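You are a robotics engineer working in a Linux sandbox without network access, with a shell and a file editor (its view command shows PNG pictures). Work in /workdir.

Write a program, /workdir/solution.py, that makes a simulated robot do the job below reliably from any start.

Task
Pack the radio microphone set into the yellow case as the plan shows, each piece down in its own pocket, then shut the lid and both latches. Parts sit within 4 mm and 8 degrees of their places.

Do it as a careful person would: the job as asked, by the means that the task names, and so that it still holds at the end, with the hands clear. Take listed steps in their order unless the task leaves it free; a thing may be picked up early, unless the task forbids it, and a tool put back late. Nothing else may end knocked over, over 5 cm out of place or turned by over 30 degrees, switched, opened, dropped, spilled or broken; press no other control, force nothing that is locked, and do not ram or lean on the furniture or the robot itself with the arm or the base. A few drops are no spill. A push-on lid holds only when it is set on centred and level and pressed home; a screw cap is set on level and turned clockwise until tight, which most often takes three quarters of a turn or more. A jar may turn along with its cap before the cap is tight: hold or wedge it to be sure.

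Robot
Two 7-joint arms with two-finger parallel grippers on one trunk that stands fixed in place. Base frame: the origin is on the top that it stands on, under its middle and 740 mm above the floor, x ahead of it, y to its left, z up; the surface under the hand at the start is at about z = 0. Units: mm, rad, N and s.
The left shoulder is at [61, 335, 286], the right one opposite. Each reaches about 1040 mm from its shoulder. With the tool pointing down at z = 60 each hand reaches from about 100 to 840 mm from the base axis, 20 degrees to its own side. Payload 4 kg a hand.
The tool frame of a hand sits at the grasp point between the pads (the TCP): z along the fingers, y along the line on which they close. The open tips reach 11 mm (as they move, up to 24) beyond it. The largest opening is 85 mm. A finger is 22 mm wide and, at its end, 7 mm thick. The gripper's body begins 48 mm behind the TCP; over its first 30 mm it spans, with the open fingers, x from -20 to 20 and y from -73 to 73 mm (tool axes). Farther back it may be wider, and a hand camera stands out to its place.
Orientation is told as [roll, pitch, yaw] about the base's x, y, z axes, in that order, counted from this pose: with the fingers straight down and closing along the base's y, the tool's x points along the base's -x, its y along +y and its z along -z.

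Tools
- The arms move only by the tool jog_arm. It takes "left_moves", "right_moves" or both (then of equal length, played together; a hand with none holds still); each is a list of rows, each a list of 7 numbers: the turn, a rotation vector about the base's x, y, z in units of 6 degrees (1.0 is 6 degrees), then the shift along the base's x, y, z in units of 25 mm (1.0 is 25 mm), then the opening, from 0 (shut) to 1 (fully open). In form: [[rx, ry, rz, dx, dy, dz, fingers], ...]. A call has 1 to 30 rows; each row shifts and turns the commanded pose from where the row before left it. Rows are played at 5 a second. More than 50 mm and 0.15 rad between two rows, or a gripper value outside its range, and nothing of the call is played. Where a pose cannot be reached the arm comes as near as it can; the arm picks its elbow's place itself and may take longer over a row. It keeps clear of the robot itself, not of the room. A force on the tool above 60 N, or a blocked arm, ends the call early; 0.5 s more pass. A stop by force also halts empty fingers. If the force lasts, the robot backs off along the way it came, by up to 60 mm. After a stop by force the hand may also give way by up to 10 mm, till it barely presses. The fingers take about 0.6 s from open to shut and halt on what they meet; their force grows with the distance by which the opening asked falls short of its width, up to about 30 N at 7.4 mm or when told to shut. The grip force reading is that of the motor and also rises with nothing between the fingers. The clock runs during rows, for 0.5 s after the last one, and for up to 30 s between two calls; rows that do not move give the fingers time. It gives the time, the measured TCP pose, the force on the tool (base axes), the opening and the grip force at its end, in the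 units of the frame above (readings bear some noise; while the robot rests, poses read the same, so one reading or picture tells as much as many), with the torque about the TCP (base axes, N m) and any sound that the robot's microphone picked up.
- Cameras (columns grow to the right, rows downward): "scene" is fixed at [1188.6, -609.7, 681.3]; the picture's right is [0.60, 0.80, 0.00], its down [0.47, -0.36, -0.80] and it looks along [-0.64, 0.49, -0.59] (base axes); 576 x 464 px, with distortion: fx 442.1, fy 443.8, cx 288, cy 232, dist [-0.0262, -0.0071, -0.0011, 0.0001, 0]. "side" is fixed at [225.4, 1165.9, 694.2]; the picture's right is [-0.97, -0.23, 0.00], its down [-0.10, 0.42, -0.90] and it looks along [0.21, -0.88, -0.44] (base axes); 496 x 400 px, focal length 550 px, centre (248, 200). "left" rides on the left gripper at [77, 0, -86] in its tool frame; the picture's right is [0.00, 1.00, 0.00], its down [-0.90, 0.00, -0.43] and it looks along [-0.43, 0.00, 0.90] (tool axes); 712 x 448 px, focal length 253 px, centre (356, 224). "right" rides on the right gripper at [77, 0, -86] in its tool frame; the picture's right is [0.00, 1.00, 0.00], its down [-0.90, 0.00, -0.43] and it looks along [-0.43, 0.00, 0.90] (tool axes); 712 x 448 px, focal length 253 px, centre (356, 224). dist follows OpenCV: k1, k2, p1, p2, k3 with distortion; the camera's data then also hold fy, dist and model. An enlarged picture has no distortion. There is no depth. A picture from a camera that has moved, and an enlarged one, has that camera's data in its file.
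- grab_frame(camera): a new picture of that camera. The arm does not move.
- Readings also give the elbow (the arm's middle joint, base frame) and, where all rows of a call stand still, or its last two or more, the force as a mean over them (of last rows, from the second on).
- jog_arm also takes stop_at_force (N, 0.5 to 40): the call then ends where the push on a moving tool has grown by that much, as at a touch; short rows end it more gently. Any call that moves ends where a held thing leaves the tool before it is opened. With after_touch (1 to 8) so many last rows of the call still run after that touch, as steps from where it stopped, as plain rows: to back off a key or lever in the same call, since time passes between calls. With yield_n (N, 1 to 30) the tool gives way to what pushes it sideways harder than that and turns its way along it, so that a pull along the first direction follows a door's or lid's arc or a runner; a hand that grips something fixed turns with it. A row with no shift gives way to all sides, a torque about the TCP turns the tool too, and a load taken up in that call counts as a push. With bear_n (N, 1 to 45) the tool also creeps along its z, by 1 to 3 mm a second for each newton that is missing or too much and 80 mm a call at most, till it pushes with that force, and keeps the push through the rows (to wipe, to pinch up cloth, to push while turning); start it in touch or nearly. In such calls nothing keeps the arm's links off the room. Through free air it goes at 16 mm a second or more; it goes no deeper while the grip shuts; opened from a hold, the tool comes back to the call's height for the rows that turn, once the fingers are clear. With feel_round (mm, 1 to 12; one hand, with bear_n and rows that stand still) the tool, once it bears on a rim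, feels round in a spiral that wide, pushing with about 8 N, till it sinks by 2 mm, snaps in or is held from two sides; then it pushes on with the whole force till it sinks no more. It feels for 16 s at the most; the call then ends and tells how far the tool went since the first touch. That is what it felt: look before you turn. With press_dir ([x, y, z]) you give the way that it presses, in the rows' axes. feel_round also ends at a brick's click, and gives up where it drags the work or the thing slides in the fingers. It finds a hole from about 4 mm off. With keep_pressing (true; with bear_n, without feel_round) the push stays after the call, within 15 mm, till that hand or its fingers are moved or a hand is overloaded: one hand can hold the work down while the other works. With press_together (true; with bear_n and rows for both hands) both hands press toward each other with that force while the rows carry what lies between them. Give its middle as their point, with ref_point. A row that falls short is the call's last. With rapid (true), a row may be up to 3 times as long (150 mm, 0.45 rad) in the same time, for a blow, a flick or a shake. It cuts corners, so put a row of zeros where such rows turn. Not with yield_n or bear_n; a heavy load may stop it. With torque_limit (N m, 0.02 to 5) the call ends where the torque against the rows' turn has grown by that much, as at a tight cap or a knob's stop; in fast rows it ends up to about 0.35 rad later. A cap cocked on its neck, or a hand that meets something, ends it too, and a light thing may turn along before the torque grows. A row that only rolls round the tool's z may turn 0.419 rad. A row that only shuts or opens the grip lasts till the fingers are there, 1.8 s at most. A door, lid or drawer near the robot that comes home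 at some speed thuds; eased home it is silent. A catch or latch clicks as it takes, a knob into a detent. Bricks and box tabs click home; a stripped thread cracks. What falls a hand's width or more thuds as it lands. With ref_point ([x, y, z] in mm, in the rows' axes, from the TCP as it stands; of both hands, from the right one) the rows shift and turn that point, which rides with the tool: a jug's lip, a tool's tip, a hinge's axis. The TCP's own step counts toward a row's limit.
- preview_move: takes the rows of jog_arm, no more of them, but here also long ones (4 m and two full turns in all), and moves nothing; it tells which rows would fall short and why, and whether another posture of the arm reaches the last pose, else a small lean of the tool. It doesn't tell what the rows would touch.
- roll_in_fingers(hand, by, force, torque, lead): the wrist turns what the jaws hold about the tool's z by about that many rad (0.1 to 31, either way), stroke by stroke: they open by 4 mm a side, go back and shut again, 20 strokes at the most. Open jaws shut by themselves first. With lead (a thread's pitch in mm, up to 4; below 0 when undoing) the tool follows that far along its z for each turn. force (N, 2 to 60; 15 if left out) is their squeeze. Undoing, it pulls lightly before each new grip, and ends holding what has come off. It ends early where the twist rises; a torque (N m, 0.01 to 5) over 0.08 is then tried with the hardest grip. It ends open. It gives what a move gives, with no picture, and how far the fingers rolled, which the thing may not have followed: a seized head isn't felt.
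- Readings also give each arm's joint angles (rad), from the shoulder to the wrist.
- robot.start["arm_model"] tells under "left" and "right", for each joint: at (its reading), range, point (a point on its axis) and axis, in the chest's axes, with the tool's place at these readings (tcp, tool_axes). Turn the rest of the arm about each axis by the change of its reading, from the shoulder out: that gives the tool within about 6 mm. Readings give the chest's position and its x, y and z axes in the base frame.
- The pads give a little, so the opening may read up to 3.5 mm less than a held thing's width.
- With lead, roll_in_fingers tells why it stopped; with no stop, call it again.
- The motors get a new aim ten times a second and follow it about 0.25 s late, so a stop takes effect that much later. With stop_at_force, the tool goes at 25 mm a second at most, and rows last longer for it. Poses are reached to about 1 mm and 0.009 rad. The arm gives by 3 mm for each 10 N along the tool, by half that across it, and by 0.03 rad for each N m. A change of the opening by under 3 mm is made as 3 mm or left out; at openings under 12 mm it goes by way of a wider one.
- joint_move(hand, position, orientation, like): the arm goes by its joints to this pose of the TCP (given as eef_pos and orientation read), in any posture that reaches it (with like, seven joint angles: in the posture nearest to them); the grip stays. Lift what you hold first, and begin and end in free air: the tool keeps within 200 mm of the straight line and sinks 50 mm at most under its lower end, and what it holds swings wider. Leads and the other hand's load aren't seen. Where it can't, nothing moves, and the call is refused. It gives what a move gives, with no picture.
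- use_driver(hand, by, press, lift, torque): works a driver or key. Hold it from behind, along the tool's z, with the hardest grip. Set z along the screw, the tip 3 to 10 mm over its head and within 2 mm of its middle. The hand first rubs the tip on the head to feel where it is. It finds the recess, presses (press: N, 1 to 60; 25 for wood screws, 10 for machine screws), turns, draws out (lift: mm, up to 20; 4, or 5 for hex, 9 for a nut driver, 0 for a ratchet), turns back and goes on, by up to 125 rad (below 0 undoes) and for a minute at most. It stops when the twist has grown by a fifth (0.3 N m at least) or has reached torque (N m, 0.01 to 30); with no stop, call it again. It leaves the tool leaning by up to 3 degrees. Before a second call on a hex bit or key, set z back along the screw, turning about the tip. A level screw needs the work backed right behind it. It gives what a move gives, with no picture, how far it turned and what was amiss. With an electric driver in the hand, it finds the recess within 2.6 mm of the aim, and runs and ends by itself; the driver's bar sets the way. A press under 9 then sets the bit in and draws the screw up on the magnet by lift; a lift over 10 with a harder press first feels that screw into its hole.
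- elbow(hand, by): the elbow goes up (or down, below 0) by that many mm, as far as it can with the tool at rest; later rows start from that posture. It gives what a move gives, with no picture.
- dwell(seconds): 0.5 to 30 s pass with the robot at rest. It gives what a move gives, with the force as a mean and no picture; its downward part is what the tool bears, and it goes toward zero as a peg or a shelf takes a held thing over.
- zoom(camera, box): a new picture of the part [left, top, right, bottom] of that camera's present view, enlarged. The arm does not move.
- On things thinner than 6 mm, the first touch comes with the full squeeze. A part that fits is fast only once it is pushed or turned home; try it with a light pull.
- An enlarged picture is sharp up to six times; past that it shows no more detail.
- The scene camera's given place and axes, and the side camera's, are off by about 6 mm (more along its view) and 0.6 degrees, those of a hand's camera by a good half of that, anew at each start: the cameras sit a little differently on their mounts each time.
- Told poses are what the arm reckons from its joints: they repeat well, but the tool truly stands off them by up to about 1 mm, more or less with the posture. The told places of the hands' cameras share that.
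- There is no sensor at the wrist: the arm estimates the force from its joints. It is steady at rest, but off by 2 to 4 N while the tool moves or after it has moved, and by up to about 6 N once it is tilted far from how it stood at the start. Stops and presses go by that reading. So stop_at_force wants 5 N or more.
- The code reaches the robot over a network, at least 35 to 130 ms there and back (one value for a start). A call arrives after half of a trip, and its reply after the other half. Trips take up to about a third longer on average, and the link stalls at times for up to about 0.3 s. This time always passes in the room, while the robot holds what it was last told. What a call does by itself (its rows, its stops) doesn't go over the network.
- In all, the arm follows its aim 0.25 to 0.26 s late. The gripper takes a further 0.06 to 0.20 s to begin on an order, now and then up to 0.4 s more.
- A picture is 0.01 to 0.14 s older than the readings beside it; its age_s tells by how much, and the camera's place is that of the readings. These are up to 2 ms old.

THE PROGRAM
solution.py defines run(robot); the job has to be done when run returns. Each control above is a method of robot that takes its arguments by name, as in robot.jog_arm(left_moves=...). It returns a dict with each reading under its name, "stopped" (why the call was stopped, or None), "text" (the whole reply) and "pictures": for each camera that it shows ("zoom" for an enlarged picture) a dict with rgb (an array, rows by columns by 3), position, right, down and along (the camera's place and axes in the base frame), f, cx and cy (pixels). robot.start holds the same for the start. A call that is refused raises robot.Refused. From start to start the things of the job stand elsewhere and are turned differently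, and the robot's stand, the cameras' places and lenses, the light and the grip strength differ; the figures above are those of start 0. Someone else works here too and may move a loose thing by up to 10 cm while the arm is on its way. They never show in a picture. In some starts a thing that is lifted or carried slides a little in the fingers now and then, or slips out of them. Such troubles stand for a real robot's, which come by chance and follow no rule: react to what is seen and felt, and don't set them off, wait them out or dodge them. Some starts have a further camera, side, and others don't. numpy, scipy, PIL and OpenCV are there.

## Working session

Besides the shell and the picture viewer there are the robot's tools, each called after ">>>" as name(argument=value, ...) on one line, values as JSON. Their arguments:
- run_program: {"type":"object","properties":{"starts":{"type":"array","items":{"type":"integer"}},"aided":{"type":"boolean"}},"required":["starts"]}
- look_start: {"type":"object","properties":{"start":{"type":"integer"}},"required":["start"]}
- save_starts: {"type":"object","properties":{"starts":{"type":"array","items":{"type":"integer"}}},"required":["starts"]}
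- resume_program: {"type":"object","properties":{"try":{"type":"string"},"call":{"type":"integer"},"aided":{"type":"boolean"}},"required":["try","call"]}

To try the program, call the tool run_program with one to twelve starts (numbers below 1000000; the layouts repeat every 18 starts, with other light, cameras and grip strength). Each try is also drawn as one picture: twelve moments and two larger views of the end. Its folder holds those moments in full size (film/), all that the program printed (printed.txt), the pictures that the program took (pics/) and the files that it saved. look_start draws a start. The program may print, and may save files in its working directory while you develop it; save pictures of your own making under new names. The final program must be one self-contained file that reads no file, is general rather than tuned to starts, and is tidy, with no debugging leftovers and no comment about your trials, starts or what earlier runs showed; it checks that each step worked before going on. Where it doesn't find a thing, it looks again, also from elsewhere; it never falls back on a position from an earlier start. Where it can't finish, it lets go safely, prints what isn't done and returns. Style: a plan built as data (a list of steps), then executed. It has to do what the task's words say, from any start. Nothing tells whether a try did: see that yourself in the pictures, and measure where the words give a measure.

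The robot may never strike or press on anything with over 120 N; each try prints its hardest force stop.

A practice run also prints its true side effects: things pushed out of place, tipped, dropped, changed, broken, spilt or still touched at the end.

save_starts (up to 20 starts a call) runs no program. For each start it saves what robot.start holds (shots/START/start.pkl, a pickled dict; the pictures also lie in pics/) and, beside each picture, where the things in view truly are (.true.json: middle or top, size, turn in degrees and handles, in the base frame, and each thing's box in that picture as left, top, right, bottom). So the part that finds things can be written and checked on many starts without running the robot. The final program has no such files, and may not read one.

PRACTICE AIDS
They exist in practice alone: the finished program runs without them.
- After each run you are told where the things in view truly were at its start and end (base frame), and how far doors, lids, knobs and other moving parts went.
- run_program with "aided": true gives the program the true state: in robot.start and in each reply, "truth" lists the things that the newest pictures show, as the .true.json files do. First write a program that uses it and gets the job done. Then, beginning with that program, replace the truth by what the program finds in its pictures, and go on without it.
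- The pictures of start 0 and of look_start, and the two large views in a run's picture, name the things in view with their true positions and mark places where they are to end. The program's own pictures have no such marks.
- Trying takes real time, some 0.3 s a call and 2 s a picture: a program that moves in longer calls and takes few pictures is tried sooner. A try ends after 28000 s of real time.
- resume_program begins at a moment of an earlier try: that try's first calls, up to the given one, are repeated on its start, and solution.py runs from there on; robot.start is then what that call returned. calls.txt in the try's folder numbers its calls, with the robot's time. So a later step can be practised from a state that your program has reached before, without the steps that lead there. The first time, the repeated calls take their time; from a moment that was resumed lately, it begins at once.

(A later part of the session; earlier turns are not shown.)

```bash
cd /workdir; cat src/h_hand.py src/j_packing.py
```

```text
# ---------------------------------------------------------------- the hands

ROW_SHIFT, ROW_TURN, MOST_ROWS = 46.0, 0.14, 30
TOUCH = 8.0     # the growth of force that counts as a touch


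class Setback(Exception):
    """Something did not go as it should; the step can be tried anew."""


def attempt(name, action, *arguments):
    """Whether an action went through; tells of the setback if not."""
    try:
        action(*arguments)
    except Setback as setback:
        print(f"{name}: {setback}")
        return False
    return True


def eased(a, b, stride):
    """Poses from a to b, one for each row, that start and end slowly."""
    turned = Rotation.from_euler("xyz", [a[3:], (a[3:] + b[3:]) / 2])
    swing = max(np.linalg.norm(b[3:] - a[3:]), 2 * (turned[1] * turned[0].inv()).magnitude())
    count = int(np.ceil(max(1.5 * np.linalg.norm(b[:3] - a[:3]) / stride, 1.7 * swing / ROW_TURN, 1)))
    share = np.arange(1, count + 1) / count
    return a + np.outer(share ** 2 * (3 - 2 * share), b - a)


class Hand:
    """One arm with its gripper and camera; aim is the commanded pose, pose the measured one."""

    def __init__(self, robot, side):
        self.robot, self.side = robot, side
        self.arm = Arm(side, robot.start)
        self.aim = np.zeros(6)
        self.read(robot.start)
        self.aim, self.grip, self.mount = self.pose, FULL_OPENING, Frame()
        self.load = self.grasp = self.held = None   # the piece in the fingers, how it was taken, and its frame in the tool's
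        self.first_picture = self.picture(robot.start["pictures"][side])
        self.lens = self.tool.inverse() @ self.first_picture.told
        self.field = cv2.erode(self.first_picture.open_view(), np.ones((31, 31), np.uint8))
        self.park = np.r_[self.arm.shoulder + (200, 270 * np.sign(self.arm.shoulder[1]), 100), 0, 0, 0]
        self.park[5] = wrap(self.arm.bearing(self.park) + np.pi)
        self.parked = self.arm.solids(self.arm.posture(self.park), FULL_OPENING)

    @property
    def idle(self):
        return np.linalg.norm(self.aim[:3] - self.park[:3]) < 15

    def read(self, reply):
        side = self.side
        self.tool = Frame.of_tool(np.r_[reply[f"{side}_eef_pos"], reply[f"{side}_orientation"]])
        self.pose = self.tool.tool_pose(self.aim[5])
        self.joints = np.array(reply[f"{side}_joint angles"])
        self.opening, self.squeeze = reply[f"{side}_opening"], reply[f"{side}_gripper_force"]
        self.force = np.array(reply[f"{side}_contact_force"])
        self.stopped, self.heard = reply.get("stopped"), str(reply.get("heard"))

    def moves(self, poses):
        """The rows that lead from the aim through poses."""
        path = np.r_[self.aim[None], poses]
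        turns = Rotation.from_euler("xyz", path[:, 3:])
        rows = np.c_[(turns[1:] * turns[:-1].inv()).as_rotvec() / np.radians(6), np.diff(path[:, :3], axis=0) / 25,
                     np.full(len(poses), self.grip / FULL_OPENING)]
        return {f"{self.side}_moves": rows.tolist()}

    def can(self, poses):
        """Whether the robot itself sees no hindrance along legs through poses; True if the way is too long to ask about."""
        try:
            return "fall short" not in self.robot.preview_move(**self.moves(between([self.aim, *poses], 1000, 0.7)[1:]))["text"]
        except self.robot.Refused:
            return True

    def play(self, poses, **options):
        """Runs one row for each pose; False if the robot stopped on the way."""
        for first in range(0, len(poses), MOST_ROWS):
            part = np.array(poses[first:first + MOST_ROWS])
            reply = self.robot.jog_arm(**self.moves(part), **options)
            self.aim = part[-1]
            self.read(reply)
            if self.stopped:
                self.aim = self.pose
                return False
        return True

    def near(self, pose):
        """The pose with the yaw that lies nearest to the hand's."""
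        return np.r_[pose[:5], self.aim[5] + wrap(pose[5] - self.aim[5])]

    def off(self, pose):
        """How far the tool stands from a pose, counting a turn as it shows 100 mm away."""
        return np.linalg.norm((self.pose - pose) * (1, 1, 1, 100, 100, 100))

    def rest(self):
        """Lets the arm come to rest."""
        self.read(self.robot.dwell(seconds=0.5))

    def go(self, *poses, stride=ROW_SHIFT):
        """Moves through free air along straight legs, and comes to rest."""
        legs = [eased(a, b, stride) for a, b in zip((self.aim, *poses), poses) if np.abs(b - a).max() > 1e-6]
        if legs and not self.play(np.concatenate(legs)):
            raise Setback(f"the {self.side} hand was stopped ({self.stopped})")
        self.rest()
        short, self.aim = self.off(self.aim), self.pose
        if short > 5:
            raise Setback(f"the {self.side} hand fell short")

    def back_off(self, pose):
        """Moves away from what the hand touched; its aim may have sunk under the load, and the parting may stop it."""
        for _ in range(3):
            self.play(eased(self.aim, pose, 25))
            self.rest()
            self.aim = self.pose
            if self.off(pose) < 5:
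                return
        raise Setback(f"the {self.side} hand cannot back off")

    def feel(self, pose, stride=5.0):
        """Moves slowly toward a pose till the hand touches something; gives how far short it ended."""
        if self.play(between([self.aim, pose], stride)[1:], stop_at_force=TOUCH):
            self.rest()
        return np.linalg.norm(self.pose[:3] - pose[:3])

    def bear(self, force, **options):
        """Pushes down on what the hand touches."""
        self.play([self.aim] * 5, bear_n=force, press_dir=[0, 0, -1], **options)
        self.aim = self.pose

    def fingers(self, opening):
        self.grip = float(np.clip(opening, 0, FULL_OPENING))
        self.play([self.aim])
        self.rest()

    def jump(self, pose):
        """Goes to a pose by the joints, into the posture with the elbow on top; False if it cannot."""
        like = self.arm.posture(pose)
        try:
            reply = self.robot.joint_move(hand=self.side, position=pose[:3].tolist(), orientation=wrap(pose[3:]).tolist(),
                                          like=like.tolist())
        except self.robot.Refused:
            return False
        self.aim = pose
        self.read(reply)
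        self.aim = self.pose
        return self.off(pose) < 10 and np.abs(self.joints - like).max() < 0.8

    def eye(self, pose):
        return Frame.of_tool(pose) @ self.lens @ self.mount

    def picture(self, shot):
        return Picture(shot, self.mount, self.tool, self.opening)

    def look(self, centre=None, radius=0.0):
        """A new picture; given a ball, one that is enlarged to show it."""
        wide = self.first_picture
        if centre is not None:
            corners = np.array(list(itertools.product((-1, 1), repeat=3))) * (radius, radius, 0.4 * radius)
            pixels = wide.pixels(self.eye(self.pose).local(centre) + corners)
            half = wide.size / 2 * np.clip((np.ptp(pixels, axis=0) / wide.size).max(), 1 / 6, 1)
            if half[0] < 0.4 * wide.size[0]:
                middle = np.clip((pixels.min(0) + pixels.max(0)) / 2, half, wide.size - half)
                box = np.r_[middle - half, middle + half].tolist()
                return self.picture(self.robot.zoom(camera=self.side, box=box)["pictures"]["zoom"])
        return self.picture(self.robot.grab_frame(camera=self.side)["pictures"][self.side])

    def shares(self, pose, points, facing, near, blockers):
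        """How well (0 to 1) the camera shows each point from a pose; it shows best from within near."""
        eye = self.eye(pose)
        seen = eye.local(points)
        shares = (seen[:, 2] > 60) * sample(self.field, self.first_picture.pixels(seen))
        shares *= np.clip(near / np.linalg.norm(seen, axis=1), 0, 1) ** 2 * np.clip((unit(eye.origin - points) @ facing - 0.5) / 0.3, 0, 1)
        shares[shares > 0] *= ~blockers.hide(eye.origin, points[shares > 0])
        return shares
# ---------------------------------------------------------------- moving the pieces

FOAM_SQUEEZE = 11.0     # how far a windshield is squashed to hold it
EMPTY, SLACK = 8.0, 0.8 # fingers that stand closer than this, or squeeze less, hold nothing
HOME, SUNK = 3.5, 11.0  # a piece that stops closer than this over its seat is down, or at least past the pocket's rim
ASTRAY = 6.5            # a hand that has sunk farther than this from its aim has tipped the piece over the rim
EASY_REACH = 660.0      # from a shoulder, on the level


class Mover(Workplace):
    """Takes pieces up, and sets them down in a pocket or on the table."""

    def choose(self, pieces, targets, awkward=False, suits=lambda target: True):
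        """The cheapest transfer of one of the pieces that an arm can go through, with the poses that lead to it, or None."""
        options = []
        for piece, hand in itertools.product(pieces, self.hands):
            solids = self.scene.solids(piece) + self.other(hand).parked
            options += [(cost + hand.idle, transfer, solids) for cost, transfer in transfers(hand, solids, piece, targets, awkward)]
        extra = Counter({transfer.grasp.frame: self.dice.uniform(0, 2 * self.unrest) for _, transfer, _ in options})
        for _ in range(min(len(options), 40)):
            _, transfer, solids = options.pop(np.argmin([cost + extra[t.grasp.frame] + extra[t.target.frame] for cost, t, _ in options]))
            if not suits(transfer.target):
                extra[transfer.target.frame] += 100
                continue
            ways = rehearse(transfer, solids)
            if ways and self.cleared(transfer.hand, ways[0] + ways[1]):
                return transfer, ways[0]
            extra[transfer.grasp.frame] += 2
            extra[transfer.target.frame] += 0.5
        return None

    def places(self, piece):
        """Targets on the handiest free spots of the table, at which the piece is no farther from upright than now."""
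        skin, case, room = piece.skin(), self.scene.case.frame, Solids(self.scene.solids(piece)[1:])
        as_it_is = Frame((0, 0, (skin[:, 3] - skin[:, :3] @ piece.frame.axes[2]).max()), piece.frame.axes)
        ways = [(Frame.flat(0, 0, case.yaw + yaw) @ frame, turns) for yaw in np.radians(range(0, 360, 45))
                for frame, turns in (*rests(piece.kind), (as_it_is, piece.turns)) if turns <= piece.turns]
        outlines = np.array([frame(skin[:, :3]) for frame, _ in ways])
        spots = np.array([(a + b) / 2 for a, b in itertools.combinations_with_replacement(self.spots, 2) if np.linalg.norm(a - b) < 300])
        reaches = np.array([np.linalg.norm((spots - hand.arm.shoulder)[:, :2], axis=1) for hand in self.hands])
        merits = room.clearance(spots[:, None] + 30 * UP, 0, far=200) - 200 * (case.local(spots)[:, 1] > 100) - 200 * (reaches.min(0) < 200)
        fitting = {}
        for reach in reaches:
            chosen = []
            for index in np.argsort(1000 * (reach > EASY_REACH) - merits):
                if len(chosen) < 3 and all(np.linalg.norm(spots[index] - other) > 50 for other in chosen):
                    fitting[index] = room.clearance(outlines + spots[index], skin[:, 3]) > 10
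                    chosen += [spots[index]] * int(fitting[index].any())
        return [Target(frame.shifted(spots[index]), 2.0, 20 * turns - merits[index] / 40)
                for index, fits in fitting.items() for frame, turns in itertools.compress(ways, fits)]

    def take(self, transfer, way_in):
        """Goes over the piece, grips it and lifts it."""
        hand, piece, grasp = transfer[:3]
        hand.grip = transfer.opening
        hand.go(*way_in)
        self.review(hand, piece)
        pose = hand.near(taking(piece, grasp))
        hover = shifted(pose, HOVER * transfer.rise)
        hand.go(shifted(pose, 45 * transfer.rise))
        if hand.feel(pose) > 4:
            hand.back_off(hover)
            piece.touches += 1
            if piece.touches > 2 * bool(piece.turns):
                self.lose(piece)
            raise Setback(f"the fingers touched something at the {piece.kind.name}")
        soft = piece.kind is WINDSHIELD
        hand.fingers(grasp.width - FOAM_SQUEEZE if soft else 0)
        if not (hand.squeeze > SLACK if soft else -4 < hand.opening - grasp.width < 2.5):
            hand.fingers(transfer.opening)
            hand.back_off(hover)
            self.lose(piece)
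            raise Setback(f"the fingers missed the {piece.kind.name}")
        hand.load, hand.grasp, hand.held = piece, grasp, grasp.frame.inverse()
        hand.go(hover, stride=20)

    def watch_load(self, hand):
        """Sees how the piece lies in the fingers, and that it is still there; gives the picture."""
        picture, piece = hand.look(), hand.load
        found = see_held(picture, piece.kind, hand.grasp.frame.inverse())
        if found.score > LIKELY:
            hand.held = found.frame
        piece.frame = hand.tool @ hand.held
        if hand.opening < EMPTY or hand.squeeze < SLACK and found.score < SURE:
            hand.load = None
            self.lose(piece)
            raise Setback(f"the {piece.kind.name} has slipped out of the fingers")
        return picture

    def follow_case(self, hand, picture, reach=4.0):
        """Sees where the open case stands; False if the hand had to rise to find it."""
        if self.see_case(hand, picture, reach):
            return True
        self.travel(hand, np.r_[hand.aim[:2], max(hand.aim[2], 260), hand.aim[3:]])
        picture = hand.look()
        if not (self.see_case(hand, picture, 6) or self.hunt_case(hand, picture, 130, 0.8)):
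            raise Setback("the case is not where it was")
        return False

    def placing(self, hand, target):
        """The pose at which a hand sets its load on a target, as it now lies in the fingers."""
        piece = hand.load
        for _, _, pose in placings(Space(hand.arm, self.solids(hand, piece)), piece.kind, hand.held.inverse(), hand.grasp.width, [target], -1):
            return hand.near(pose)
        raise Setback(f"the {piece.kind.name} has slid too far in the fingers")

    def let_go(self, hand):
        """Opens the fingers a little and draws them up clear of the piece."""
        hand.load = None
        hand.fingers(hand.grasp.width + LET_GO)
        hand.back_off(shifted(hand.aim, HOVER * UP))

    def insert(self, hand, target, pocket):
        """Carries the piece over its pocket, lines it up by sight and lowers it till it sits."""
        case, piece = self.scene.case, hand.load
        place = case.frame.inverse() @ target.frame
        clear = (FOAM_TOP + 6 - place.origin[2] + piece.kind.size[2] / 2) * UP

        def put():
            return self.placing(hand, target._replace(frame=case.frame @ place))

        for _ in range(4):
            self.travel(hand, over(put(), piece.kind, target))
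            if not self.follow_case(hand, self.watch_load(hand)):
                continue
            self.travel(hand, over(put(), piece.kind, target))
            if hand.feel(shifted(put(), clear)) > HOME:
                hand.back_off(over(put(), piece.kind, target))
                continue
            if not self.follow_case(hand, self.watch_load(hand), 2.5):
                continue
            hand.go(shifted(put(), clear), stride=10)
            home = put()
            if hand.feel(shifted(home, -0.7 * UP)) > HOME + 0.7:
                self.watch_load(hand)
                hand.bear(10.0, feel_round=4.5)
            if hand.pose[2] - home[2] < SUNK and np.linalg.norm((hand.pose - home)[:2]) < ASTRAY:
                break
            hand.back_off(np.r_[hand.aim[:2], shifted(home, clear)[2:]])
        else:
            raise Setback(f"the {piece.kind.name} does not go into the {pocket.name}")
        certain = (hand.tool @ hand.grasp.frame.inverse()).origin[2] - place.origin[2] < HOME
        piece.pocket, piece.seat = pocket, place
        self.let_go(hand)
        picture = hand.look()
        if self.follow_case(hand, picture) and not self.sits(hand, picture, piece) or not (certain or self.pat(hand, piece)):
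            self.lose(piece)
            raise Setback(f"the {piece.kind.name} does not sit in the {pocket.name}")
        self.unrest = 0

    def sits(self, hand, picture, piece):
        """Whether the picture shows a piece down in its pocket."""
        place = self.scene.case.frame @ piece.seat
        found = settle([picture], piece.kind, place, self.blockers(hand, piece), (1.5, 1.5, 3, 0.03, 0.03, 0.03))
        return found.score > SURE and is_seated(found.frame, place)

    def pat(self, hand, piece):
        """Whether the shut fingers feel the top of the packed piece under them as low as it should be."""
        above, top = hand.aim, piece.seat.origin[2] + (MIC_RADIUS if piece.kind.form == "mic" else piece.kind.size[2] / 2)
        low = shifted(above, UP * (top - hand.tool(oblong(0, 0, tip_reach(0), 22, 14))[:, 2].min()))
        hand.fingers(0)
        short = hand.feel(low)
        hand.back_off(above)
        return short < HOME + 1

    def set_down(self, hand, target):
        """Sets the piece that a hand holds on the table; how it stands there is then seen anew."""
        piece = hand.load
        self.travel(hand, over(self.placing(hand, target), piece.kind, target))
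        self.watch_load(hand)
        put = self.placing(hand, target)
        hand.go(over(put, piece.kind, target), stride=25)
        if hand.feel(shifted(put, -3 * UP)) > 22:
            hand.back_off(over(put, piece.kind, target))
            self.watch_load(hand)
            self.spots = [spot for spot in self.spots if np.linalg.norm(spot[:2] - target.frame.origin[:2]) > 30] or self.spots
            raise Setback(f"something is in the way of the {piece.kind.name}")
        piece.frame = target.frame
        self.let_go(hand)
        self.lose(piece)

    def put_away(self, hand):
        """Sets the piece that a hand holds on the best free spot that it can get to."""
        piece = hand.load
        self.watch_load(hand)
        space = Space(hand.arm, self.solids(hand, piece))
        options = placings(space, piece.kind, hand.held.inverse(), hand.grasp.width, self.places(piece))
        options.sort(key=lambda option: option[0] + 5 * abs(option[2][4]) + self.dice.uniform(0, 2 * self.unrest)
                     + np.linalg.norm(option[2][:3] - hand.aim[:3]) / 100)
        spheres = load_spheres(piece, hand.held, hand.grasp.width)
        for _, target, put in options[:25]:
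            route = space.route(hand.joints, hand.aim, over(put, piece.kind, target), spheres, loaded=True)
            if route and hand.can([*route.poses, np.r_[put[:3], route.poses[-1][3:]]]):
                return self.set_down(hand, target)
        raise Setback(f"there is no place for the {piece.kind.name}")

    def free_hands(self):
        """Has the hands set down what they hold."""
        for hand in self.hands:
            for _ in range(3):
                if hand.load:
                    attempt(f"free the {hand.side} hand", self.put_away, hand)
            if hand.load:
                raise Setback(f"the {hand.load.kind.name} cannot be set down")

    def recover(self):
        """Frees the hands after a setback, and takes them up and out of the way."""
        self.unrest += 1
        self.free_hands()
        for hand in self.hands:
            if hand.aim[2] < 200:
                attempt("raise a hand", self.travel, hand, np.r_[hand.aim[:2], 200, hand.aim[3:]])
        self.withdraw()
```

```bash
cd /workdir; cat dev/debug.py dev/watches.py dev/build.py | head -220; cat runs/026_start112/printed.txt | head -60
```

```text
# ================= development wrapper
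import pickle as _pk, time as _time, traceback as _tb, functools as _ft
_N={'radio receiver':RECEIVER,'mains adapter':ADAPTER,'lapel tin':TIN,'red belt pack':RED_PACK,'blue belt pack':BLUE_PACK,'spare cell':CELL,'windshield':WINDSHIELD,'red vocal microphone':RED_MIC,'blue vocal microphone':BLUE_MIC}
class _D: last=None; text=''; reply={}; cmd={}; pics=[]; truth=[]; t=0; calls=0; job=None; stack=[]
_LOG=open('log.txt','w'); _MV=open('moves.txt','w')
def _log(*a): print(f'[{_D.calls} {_D.t:.0f}s]',*a,flush=True,file=_LOG)
class _R:
    def __init__(s,r): s.r=r; s.start=r.start; s.Refused=r.Refused; _D.truth=r.start.get('truth') or []
    def __getattr__(s,n):
        f=getattr(s.r,n)
        def g(**k):
            try: d=f(**k)
            except s.r.Refused as e: _log('REFUSED',n,e); raise
            _D.text=d.get('text','').replace('\n',' '); _D.reply=d
            _D.calls+=1; _D.t=d.get('time_s',_D.t)
            if d.get('truth') and n in('grab_frame','zoom'): _D.truth=d['truth']
            if d.get('stopped') and 'as much as was asked' not in d['stopped']: _log('  STOP',n,d['stopped'][:200])
            if d.get('heard'): _log('  HEARD',d['heard'])
            for sd in('left','right'):
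                if _D.job and (h:=_D.job.hands[sd=='right']).grip<36 and h.grip>26 and sd+'_opening' in d: print(_D.calls,f'{_D.t:.1f} GRIP',n,sd,round(h.grip,1),d[sd+'_opening'],d[sd+'_gripper_force'],d[sd+'_eef_pos'],_D.stack[-1:],d.get('stopped'),file=_MV,flush=True)
                if sd+'_eef_pos' not in d: continue
                rows=k.get(sd+'_moves'); m=np.array(d[sd+'_eef_pos'])
                if rows is not None and sd in _D.cmd: _D.cmd[sd]=_D.cmd[sd]+25*np.array(rows)[:,3:6].sum(0)
                if rows is not None or k.get('hand')==sd: print(_D.calls,f'{_D.t:.1f}',n,sd,len(rows or []),'pos',m,'err',(m-_D.cmd.get(sd,m)).round(1),'open',d[sd+'_opening'],'F',d[sd+'_contact_force'],{a:b for a,b in k.items() if 'moves' not in a and n=='jog_arm'},d.get('stopped'),_D.stack[-1:],file=_MV,flush=True)
                if sd not in _D.cmd or (d.get('stopped') and rows is not None) or k.get('hand')==sd: _D.cmd[sd]=m
            return d
        return g
_look=Hand.look
def _look2(self,*a,**k):
    p=_look(self,*a,**k)
    _D.pics.append(dict(jpg=cv2.imencode('.png',p.rgb)[1],position=p.told.origin,right=p.told.axes[:,0],down=p.told.axes[:,1],along=p.told.axes[:,2],f=p.focal[0],cx=p.centre[0]+.5,cy=p.centre[1]+.5,tcp=p.tool.origin,R=p.tool.axes,opening=p.opening,cam=self.side,truth=_D.truth,tag=_D.stack[-1] if _D.stack else '',call=_D.calls,mount=(self.mount.origin,self.mount.axes),state=_state()))
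    p.index=len(_D.pics)-1
    return p
Hand.look=_look2
def _state():
    j=_D.job
    if not j: return None
    s=j.scene; F=lambda f: None if f is None else (f.origin,f.axes)
    return dict(case=F(s.case and s.case.frame),lid=s.case and s.case.lid,board=F(s.board),pieces=[(p.kind.name,F(p.frame),POCKETS.index(p.pocket) if p.pocket else None,F(p.seat)) for p in s.pieces],mounts=[F(h.mount) for h in j.hands],joints=[h.joints for h in j.hands],aims=[h.aim for h in j.hands],spots=list(j.spots))
def _vs(kind,frame):
    c=[t for t in _D.truth if _N.get(t['name']) is kind]
    if not c or frame is None: return ''
    t=min(c,key=lambda t:np.linalg.norm(frame.origin-t['centre']))
    return f"err {(frame.origin-t['centre']).round(1)} {np.degrees(wrap(frame.yaw-np.radians(t['yaw']))):.1f} tilt {t.get('tilt')}"
def _case(f):
    t=[t for t in _D.truth if t['name']=='yellow case']
    return f"case {f.origin[:2].round(1)} {np.degrees(f.yaw):.2f}"+(f" err {(f.origin-t[0]['centre'])[:2].round(1)} {np.degrees(wrap(f.yaw-np.radians(t[0]['yaw']))):.1f}" if t else '')
def _watch(owner,name,show=None,quiet=False):
    get=(lambda:owner[name]) if isinstance(owner,dict) else (lambda:getattr(owner,name))
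    try: f=get()
    except (KeyError,AttributeError): return
    def g(*a,**k):
        if a and isinstance(a[0],Workplace): _D.job=a[0]
        _D.stack.append(name); t0=_time.process_time()
        try: r=f(*a,**k)
        except Setback as e:
            if not getattr(e,'told',0): _log(name,'SETBACK',e); e.told=1
            raise
        finally: _D.stack.pop()
        m=show(r,*a,**k) if show else ''
        if m is not None and not quiet: _log(name,m,f'cpu {_time.process_time()-t0:.1f}' if _time.process_time()-t0>1.5 else '')
        return r
    owner.__setitem__(name,g) if isinstance(owner,dict) else setattr(owner,name,g)
_G=globals()
exec(open('/workdir/dev/watches.py').read())
_run=run
def run(robot):
    try:
        if 'arm_model' in robot.start: _pk.dump(robot.start,open('start.pkl','wb'))
        _run(_R(robot))
    except Exception: print(_tb.format_exc())
    finally: _pk.dump(_D.pics,open('pics.pkl','wb')); _log('END cpu',round(_time.process_time()),'pics',len(_D.pics))

def _restore(robot,run,index):
    import os
    d=_pk.load(open(f'/workdir/runs/{run}/pics.pkl','rb'))[index]; st=d['state']
    p=f'/workdir/runs/{run}/start.pkl'; robot.start=_pk.load(open(p if os.path.exists(p) else f"/workdir/shots/{run.split('start')[1]}/start.pkl",'rb')); _pk.dump(robot.start,open('start.pkl','wb'))
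    j=Job(robot); _D.job=j; r=robot.dwell(seconds=.5); _D.calls=d['call']+1; s=j.scene
    s.case=Case(Frame(*st['case'])); s.case.lid=st['lid']; s.board=Frame(*st['board'])
    for n,f,pk,se in st['pieces']:
        p=Piece(next(k for k in THE_SET if k.name==n),Frame(*f)); s.pieces.append(p)
        if pk is not None: p.pocket=POCKETS[pk]; p.seat=Frame(*se)
    j.spots=[np.array(t['centre'])*(1,1,0) for t in robot.start.get('truth') or [] if t['name'] in _N] if 'spots' not in st else st['spots']
    for h,m,a in zip(j.hands,st['mounts'],st['aims']): h.mount=Frame(*m); h.aim=a; h.read(r); h.aim=h.pose; h.grip=h.opening if h.opening<84 else 85.
    return j
_watch(Workplace,'raise_hands',lambda r,s:[h.joints.round(1).tolist() for h in s.hands])
_watch(Workplace,'find_case',lambda r,s:_case(s.scene.case.frame))
_watch(Workplace,'calibrate_cameras',lambda r,s:_case(s.scene.case.frame)+str([(h.mount.origin.round(1).tolist(),np.degrees(Rotation.from_matrix(h.mount.axes).as_rotvec()).round(2).tolist()) for h in s.hands]))
_watch(_G,'calibrate',lambda r,*a:f'support {r[2].support:.2f} {r[2].count}')
_watch(Workplace,'read_plan',lambda r,s:f'{s.scene.board.origin.round()} {np.degrees(s.scene.board.yaw):.1f} '+str([(t['centre'],t['yaw']) for t in _D.truth if 'plan' in t['name']])+str(all(k is p.kinds[0] for p,k in s.wanted.items())))
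_watch(Workplace,'visit',lambda r,s,*a,**k:f'{r[0].side} {r[0].aim[:3].round()} {np.degrees(r[0].aim[4:]).round()} share {r[1].mean():.2f}')
for _n in('survey','notice','identify','look_round','notice_fallen','review'): _watch(Workplace,_n,quiet=True)
_watch(_G,'match',lambda r,p,k,*a,**kw:f'  #{getattr(p,"index","")} {k.name} {r.score:.2f} {r.frame.origin.round() if r.frame else None} {_vs(k,r.frame)}' if _D.stack[-1]!='notice' else None)
_watch(_G,'match_fallen',lambda r,p,k,near,*a:f'  FALLEN #{[q.index for q in p]} {k.name} near {near.round()} {r.score:.2f} shown {r.shown:.2f} {r.frame and r.frame.origin.round()} up {r.frame and r.frame.axes[2].round(2)} {_vs(k,r.frame)}')
_watch(Workplace,'inspect',lambda r,s,k,p:(lambda q:None if q.kind is not k or q.pocket else f'  FALLEN -> {q.kind.name} turns {q.turns} pocket {q.pocket and q.pocket.name} lean {np.degrees(np.arccos(min(1,q.frame.axes[2,2]))):.0f} {_vs(q.kind,q.frame)}')(s.scene.pieces[-1]))
def _inv(r,p,k,h):
    d=r.frame@h.inverse()
    return f'  #{p.index} {k.name} {r.score:.2f} shown {r.shown:.2f} moved {(r.frame.origin-h.origin).round(1)} {np.degrees(Rotation.from_matrix(d.axes).as_rotvec()).round(1)} {_vs(k,p.tool@r.frame)} sq {max(h.squeeze if h.load else 0 for h in _D.job.hands)}'
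_watch(_G,'see_held',_inv)
_watch(Mover,'choose',lambda r,*a,**k:r and f'{r[0].piece.kind.name} {r[0].hand.side} {r[1][-1][:3].round()} {np.degrees(r[1][-1][3:]).round()} w{r[0].grasp.width} twist {r[0].grasp.twist:.1f} tcost {r[0].target.cost:.0f} legs {len(r[1])}' or 'NONE')
for _n in('take','insert','put_away','watch_load'): _watch(Mover,_n,quiet=True)
def _keep(r,*a,**k): _D.last=r
_watch(_G,'refine',_keep); _watch(_G,'settle',_keep)
_watch(Workplace,'see_case',lambda r,s,h,p,*a:f'  #{p.index} {r} {_D.last[1].support:.2f}/{_D.last[1].count} '+_case(s.scene.case.frame))
_watch(Workplace,'hunt_case')
_watch(Workplace,'swing_out')
_watch(Mover,'sits',lambda r,s,h,p,pc:f'  #{p.index} {r} {pc.kind.name} {_D.last.score:.2f} shown {_D.last.shown:.2f} {(s.scene.case.frame@pc.seat).local(_D.last.frame.origin).round(1)} seat-'+_vs(pc.kind,s.scene.case.frame@pc.seat))
_watch(Workplace,'track',lambda r,s,h,p,q:f'  #{p.index} {q.kind.name} {"GONE" if r is None else round(r,1)} {_D.last.score:.2f} shown {_D.last.shown:.2f} {_vs(q.kind,q.frame)}' if r is None or r>4 or np.linalg.norm(q.frame.origin[:2]-h.aim[:2])<45 else None)
_watch(Hand,'feel',lambda r,h,p,*a,**k:f'  short {r:.1f} {(h.pose-p)[:3].round(1)} F {h.force}')
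_watch(Hand,'bear',lambda r,h,*a,**k:f'  BEAR {h.pose[:3].round(1)} F {h.force} {_D.text.split("first touch")[-1][:24] if "feel_round" in k else ""}')
_watch(Hand,'can',lambda r,h,p:None if r else f'  CANNOT {h.side} {_D.text[:250]}')
_watch(Hand,'fingers',lambda r,h,o:f'  {o:.0f} -> {h.opening} {_D.reply.get(h.side+"_gripper_force")}' if o<h.opening-1.5 or o<42 else None)
for _n in('swing_lid','raise_latch','press_latch','recover','shut_latch'): _watch(Closer,_n)
_watch(Closer,'push_home',lambda r,s,h,t:f'latch {r} F {h.force} rise {h.pose[2]-t[2]:.1f} y {s.scene.case.frame.local(h.pose[:3])[1]:.1f}')
_watch(_G,'latch_angle',lambda r,p,c,x:f'#{p.index} {x} {r[0]:.2f} {np.degrees(r[1]):.0f}')
_watch(Workplace,'find_plan',lambda r,s:f'{s.scene.board.origin.round()} {np.degrees(s.scene.board.yaw):.1f}')
_watch(_G,'match_plan',lambda r,*a:f'  {r.score:.2f} {r.frame.origin.round()}')
_watch(Job,'check_pockets'); _watch(Job,'make_room',lambda r,*a:r)
_watch(Job,'restage',lambda r,s,p,*a,**k:f'stage {r} {p.kind.name}')
_watch(Mover,'set_down',lambda r,s,h,t:f'stage at {t.frame.origin.round()} up {t.frame.axes[2].round(1)}')
_watch(Job,'pack',quiet=True); _watch(Mover,'pat',lambda r,s,h,p:f'PAT {r} {p.kind.name}')
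_watch(Closer,'see_shut_case',lambda r,s,*a:f'{_D.last[1].support:.2f} '+_case(s.scene.case.frame))
_watch(_G,'read_label',lambda r,*a:f'  {np.round(r,2)}' if _D.stack[-1]=='identify' else None)
import glob,sys
src='\n\n'.join(open(f).read().rstrip('\n')+'\n' for f in sorted(glob.glob('/workdir/src/*.py')))
src=src.replace("import Rotation\n\n\n#","import Rotation\n\n#")
for extra in sys.argv[1:]: src+='\n\n'+open('/workdir/dev/'+extra+'.py').read()
compile(src,'solution.py','exec'); open('/workdir/solution.py','w').write(src); print(len(src.splitlines()),'lines')
fill the right windshield pocket if that is easy: the left hand was stopped (stopped in row 2 (left hand): the held thing left the tool; the commanded pose is now the measured one)
free the left hand: the left hand was stopped (stopped in row 4 (left hand): the held thing left the tool; the commanded pose is now the measured one)
free the left hand: the windshield has slipped out of the fingers
fill the right windshield pocket if that is easy: the fingers missed the windshield
fill the right windshield pocket if that is easy: the left hand was stopped (stopped in row 2 (left hand): the held thing left the tool; the commanded pose is now the measured one)
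free the left hand: the left hand was stopped (stopped in row 3 (left hand): the held thing left the tool; the commanded pose is now the measured one)
free the left hand: the windshield has slipped out of the fingers
fill the right windshield pocket if that is easy: the left hand was stopped (stopped in row 3 (left hand): the held thing left the tool; the commanded pose is now the measured one)
fill the left windshield pocket if that is easy: the right hand was stopped (stopped in row 2 (right hand): the held thing left the tool; the commanded pose is now the measured one)
free the right hand: the right hand was stopped (stopped in row 2 (right hand): the held thing left the tool; the commanded pose is now the measured one)
free the right hand: the right hand was stopped (stopped in row 2 (right hand): the held thing left the tool; the commanded pose is now the measured one)
free the right hand: the windshield has slipped out of the fingers
fill the left windshield pocket if that is easy: the right hand was stopped (stopped in row 3 (right hand): the held thing left the tool; the commanded pose is now the measured one)
free the right hand: the windshield has slipped out of the fingers
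fill the left windshield pocket if that is easy: the right hand was stopped (stopped in row 14 (right hand): the held thing left the tool; the commanded pose is now the measured one)
free the right hand: the windshield has slipped out of the fingers
fill the left windshield pocket if that is easy: not where it was: receiver
fill the receiver pocket if that is easy: not where it was: receiver
fill the right windshield pocket: the right hand was stopped (stopped in row 4 (right hand): the held thing left the tool; the commanded pose is now the measured one)
free the right hand: the windshield has slipped out of the fingers
fill the right windshield pocket: the left hand was stopped (stopped in row 3 (left hand): the held thing left the tool; the commanded pose is now the measured one)
free the left hand: there is no place for the windshield
free the left hand: there is no place for the windshield
free the left hand: there is no place for the windshield
recover: the windshield cannot be set down
free the left hand: there is no place for the windshield
free the left hand: there is no place for the windshield
free the left hand: there is no place for the windshield
fill the right windshield pocket: the windshield cannot be set down
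free the left hand: there is no place for the windshield
free the left hand: there is no place for the windshield
free the left hand: there is no place for the windshield
recover: the windshield cannot be set down
free the left hand: there is no place for the windshield
free the left hand: there is no place for the windshield
free the left hand: there is no place for the windshield
fill the right windshield pocket: the windshield cannot be set down
free the left hand: there is no place for the windshield
free the left hand: there is no place for the windshield
free the left hand: there is no place for the windshield
recover: the windshield cannot be set down
free the left hand: there is no place for the windshield
free the left hand: there is no place for the windshield
free the left hand: there is no place for the windshield
fill the right windshield pocket: the windshield cannot be set down
free the left hand: there is no place for the windshield
free the left hand: there is no place for the windshield
free the left hand: there is no place for the windshield
recover: the windshield cannot be set down
free the left hand: there is no place for the windshield
free the left hand: there is no place for the windshield
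free the left hand: there is no place for the windshield
fill the right windshield pocket: the windshield cannot be set down
free the left hand: there is no place for the windshield
free the left hand: there is no place for the windshield
free the left hand: there is no place for the windshield
recover: the windshield cannot be set down
free the left hand: there is no place for the windshield
free the left hand: there is no place for the windshield
free the left hand: there is no place for the windshield
```

>>> run_program(starts=[112,113,109], aided=true)

```text
start 112: the program ran to its end; ended at 2278 s after 1236 calls; force stops 0; side effects: none; picture: runs/027_start112/film.png
truly, at the start (base frame, mm): yellow case middle [391.0, -94.0, 31.0], turned 134.0 degrees; radio receiver middle [643.0, -338.0, 32.0], turned 126.0 degrees; mains adapter middle [-40.0, 157.0, 28.0], turned -146.0 degrees; lapel tin middle [146.0, -9.0, 26.0], turned 7.0 degrees; red belt pack middle [234.0, 83.0, 33.0], turned 49.0 degrees; blue belt pack middle [736.0, -270.0, 33.0], turned 108.0 degrees; spare cell middle [636.0, -83.0, 29.0], turned -63.0 degrees; spare cell middle [100.0, 135.0, 29.0], turned 142.0 degrees; windshield middle [503.0, -358.0, 30.0], turned 1.0 degrees; windshield middle [176.0, 164.0, 30.0], turned -52.0 degrees; red vocal microphone middle [761.0, -183.0, 19.0], turned -45.0 degrees; blue vocal microphone middle [323.0, 233.0, 19.0], turned 132.0 degrees; yellow case lid middle [260.0, -221.0, 183.0], turned to 100.0 degrees (shut 0.0, open 100.0); yellow case right latch middle [442.0, 96.0, 23.0], turned to 70.0 degrees (shut 0.0, open 70.0); yellow case left latch middle [582.0, -47.0, 23.0], turned to 70.0 degrees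 (shut 0.0, open 70.0); packing plan middle [442.0, -584.0, 133.0], turned 137.0 degrees
truly, at the end (base frame, mm): yellow case middle [391.0, -94.0, 31.0], turned 134.0 degrees; radio receiver middle [389.0, -200.0, 58.0], turned 134.0 degrees; mains adapter middle [305.0, -114.0, 54.0], turned 134.0 degrees; lapel tin middle [253.0, -61.0, 52.0], turned 134.0 degrees; red belt pack middle [452.0, -189.0, 59.0], turned 134.0 degrees; blue belt pack middle [400.0, -133.0, 59.0], turned 134.0 degrees; spare cell middle [346.0, -79.0, 55.0], turned 135.0 degrees; spare cell middle [299.0, -32.0, 55.0], turned 134.0 degrees; windshield middle [533.0, -120.0, 56.0], turned 59.0 degrees; windshield middle [331.0, 11.0, 56.0], turned 167.0 degrees; red vocal microphone middle [441.0, -101.0, 54.0], turned -46.0 degrees; blue vocal microphone middle [422.0, -5.0, 54.0], turned 135.0 degrees; packing plan middle [442.0, -584.0, 133.0], turned 137.0 degrees
truly, parts that move: yellow case lid turns from 0 (shut) to 100 (open) degrees: 100 at the start, -0 to 100 on the way, -0 at the end; yellow case right latch turns from 0 (shut) to 70 (open) degrees: 70 at the start, -0 to 70 on the way, 0 at the end; yellow case left latch turns from 0 (shut) to 70 (open) degrees: 70 at the start, 0 to 70 on the way, 0 at the end
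fill the right windshield pocket if that is easy: the left hand was stopped (stopped in row 5 (left hand): the held thing left the tool; the commanded pose is now the measured one)
free the left hand: the windshield has slipped out of the fingers
fill the right windshield pocket if that is easy: not where it was: windshield
fill the right windshield pocket if that is easy: the fingers missed the windshield
fill the right windshield pocket if that is easy: the left hand was stopped (stopped in row 4 (left hand): the held thing left the tool; the commanded pose is now the measured one)
free the left hand: the windshield has slipped out of the fingers
fill the left windshield pocket if that is easy: the fingers missed the windshield
fill the left windshield pocket if that is easy: the right hand was stopped (stopped in row 3 (right hand): the held thing left the tool; the commanded pose is now the measured one)
free the right hand: the windshield has slipped out of the fingers
fill the receiver pocket if that is easy: the right hand was stopped (stopped in row 6 (right hand): the held thing left the tool; the commanded pose is now the measured one)
free the right hand: the receiver has slipped out of the fingers
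fill the outer belt pack pocket if that is easy: the right hand was stopped (stopped in row 6 (right hand): the held thing left the tool; the commanded pose is now the measured one)
free the right hand: the red belt pack has slipped out of the fingers
fill the right windshield pocket: the right hand was stopped (stopped in row 6 (right hand): the held thing left the tool; the commanded pose is now the measured one)
free the right hand: the windshield has slipped out of the fingers
fill the right windshield pocket: the right hand was stopped (stopped in row 1 (right hand): the held thing left the tool; the commanded pose is now the measured one)
free the right hand: the right hand was stopped (stopped in row 5 (right hand): the held thing left the tool; the commanded pose is now the measured one)
free the right hand: the windshield has slipped out of the fingers
fill the right windshield pocket: the left hand was stopped (stopped in row 3 (left hand): the held thing left the tool; the commanded pose is now the measured one)
The set is packed, and the lid and both latches are shut.

start 113: the program ran to its end; ended at 586 s after 278 calls; force stops 0; side effects: none; picture: runs/027_start113/film.png
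truly, at the start (base frame, mm): yellow case middle [431.0, -134.0, 31.0], turned 135.0 degrees; radio receiver middle [582.0, -405.0, 32.0], turned 77.0 degrees; mains adapter middle [186.0, -42.0, 28.0], turned -126.0 degrees; lapel tin middle [108.0, 47.0, 26.0], turned 3.0 degrees; red belt pack middle [229.0, 24.0, 33.0], turned 126.0 degrees; blue belt pack middle [800.0, -347.0, 33.0], turned 26.0 degrees; spare cell middle [645.0, -246.0, 29.0], turned 64.0 degrees; spare cell middle [438.0, 117.0, 29.0], turned -118.0 degrees; windshield middle [564.0, -28.0, 30.0], turned 125.0 degrees; windshield middle [231.0, 205.0, 30.0], turned -134.0 degrees; red vocal microphone middle [793.0, -235.0, 19.0], turned -47.0 degrees; blue vocal microphone middle [330.0, 211.0, 19.0], turned 137.0 degrees; yellow case lid middle [302.0, -263.0, 183.0], turned to 100.0 degrees (shut 0.0, open 100.0); yellow case right latch middle [480.0, 56.0, 23.0], turned to 70.0 degrees (shut 0.0, open 70.0); yellow case left latch middle [622.0, -85.0, 23.0], turned to 70.0 degrees (shut 0.0, open 70.0); packing plan middle [460.0, -635.0, 133.0], turned 138.0 degrees
truly, at the end (base frame, mm): yellow case middle [431.0, -134.0, 31.0], turned 135.0 degrees; radio receiver middle [582.0, -405.0, 32.0], turned 77.0 degrees; mains adapter middle [186.0, -42.0, 28.0], turned -126.0 degrees; lapel tin middle [108.0, 47.0, 26.0], turned 3.0 degrees; red belt pack middle [229.0, 24.0, 33.0], turned 126.0 degrees; blue belt pack middle [800.0, -347.0, 33.0], turned 26.0 degrees; spare cell middle [645.0, -246.0, 29.0], turned 64.0 degrees; spare cell middle [438.0, 117.0, 29.0], turned -118.0 degrees; windshield middle [564.0, -28.0, 30.0], turned 125.0 degrees; windshield middle [231.0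, 205.0, 30.0], turned -134.0 degrees; red vocal microphone middle [793.0, -235.0, 19.0], turned -47.0 degrees; blue vocal microphone middle [330.0, 211.0, 19.0], turned 137.0 degrees; packing plan middle [460.0, -635.0, 133.0], turned 138.0 degrees; yellow case lid middle [302.0, -263.0, 183.0], turned to 100.0 degrees (shut 0.0, open 100.0)
truly, parts that move: yellow case lid turns from 0 (shut) to 100 (open) degrees: 100 at the start, 100 to 100 on the way, 100 at the end; yellow case right latch turns from 0 (shut) to 70 (open) degrees: 70 at the start, 70 to 70 on the way, 70 at the end; yellow case left latch turns from 0 (shut) to 70 (open) degrees: 70 at the start, 70 to 70 on the way, 70 at the end
find the pieces: not found: spare cell
find the pieces: not found: spare cell
find the pieces: not found: spare cell
park a hand: the right hand has no clear way
park a hand: the right hand has no clear way
find the pieces: not found: spare cell
Not done: could not find the pieces; the rear microphone pocket is not filled; the front microphone pocket is not filled; the right windshield pocket is not filled; the left windshield pocket is not filled; the adapter pocket is not filled; the tin pocket is not filled; the receiver pocket is not filled; the outer cell pocket is not filled; the inner cell pocket is not filled; the outer belt pack pocket is not filled; the inner belt pack pocket is not filled; the lid is not shut; the left latch is not shut; the right latch is not shut

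start 109: the program ran to its end; ended at 1078 s after 655 calls; force stops 0; side effects: none; picture: runs/027_start109/film.png
truly, at the start (base frame, mm): yellow case middle [459.0, -144.0, 31.0], turned 132.0 degrees; radio receiver middle [541.0, -444.0, 32.0], turned -43.0 degrees; mains adapter middle [240.0, 15.0, 28.0], turned -59.0 degrees; lapel tin middle [175.0, 194.0, 26.0], turned 147.0 degrees; red belt pack middle [302.0, 86.0, 33.0], turned 1.0 degrees; blue belt pack middle [629.0, -288.0, 33.0], turned -89.0 degrees; spare cell middle [700.0, -467.0, 29.0], turned 150.0 degrees; spare cell middle [200.0, 117.0, 29.0], turned -102.0 degrees; windshield middle [730.0, -377.0, 30.0], turned -80.0 degrees; windshield middle [72.0, 93.0, 30.0], turned 131.0 degrees; red vocal microphone middle [808.0, -257.0, 19.0], turned -40.0 degrees; blue vocal microphone middle [353.0, 205.0, 19.0], turned 136.0 degrees; packing plan middle [433.0, -571.0, 133.0], turned 137.0 degrees; yellow case lid middle [324.0, -267.0, 183.0], turned to 100.0 degrees (shut 0.0, open 100.0); yellow case right latch middle [516.0, 44.0, 23.0], turned to 70.0 degrees (shut 0.0, open 70.0); yellow case left latch middle [651.0, -104.0, 23.0], turned to 70.0 degrees (shut 0.0, open 70.0)
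truly, at the end (base frame, mm): yellow case middle [459.0, -144.0, 31.0], turned 132.0 degrees; radio receiver middle [452.0, -251.0, 58.0], turned 132.0 degrees; mains adapter middle [372.0, -161.0, 54.0], turned 132.0 degrees; lapel tin middle [322.0, -106.0, 52.0], turned 132.0 degrees; red belt pack middle [519.0, -242.0, 59.0], turned 133.0 degrees; blue belt pack middle [466.0, -183.0, 59.0], turned 132.0 degrees; spare cell middle [414.0, -127.0, 55.0], turned 133.0 degrees; spare cell middle [370.0, -79.0, 55.0], turned 133.0 degrees; windshield middle [600.0, -173.0, 56.0], turned 49.0 degrees; windshield middle [402.0, -37.0, 56.0], turned -97.0 degrees; red vocal microphone middle [509.0, -154.0, 54.0], turned -47.0 degrees; blue vocal microphone middle [493.0, -58.0, 54.0], turned 133.0 degrees; packing plan middle [433.0, -571.0, 133.0], turned 137.0 degrees
truly, parts that move: yellow case lid turns from 0 (shut) to 100 (open) degrees: 100 at the start, -0 to 100 on the way, -0 at the end; yellow case right latch turns from 0 (shut) to 70 (open) degrees: 70 at the start, -0 to 70 on the way, 0 at the end; yellow case left latch turns from 0 (shut) to 70 (open) degrees: 70 at the start, 0 to 70 on the way, 0 at the end
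The set is packed, and the lid and both latches are shut.
```

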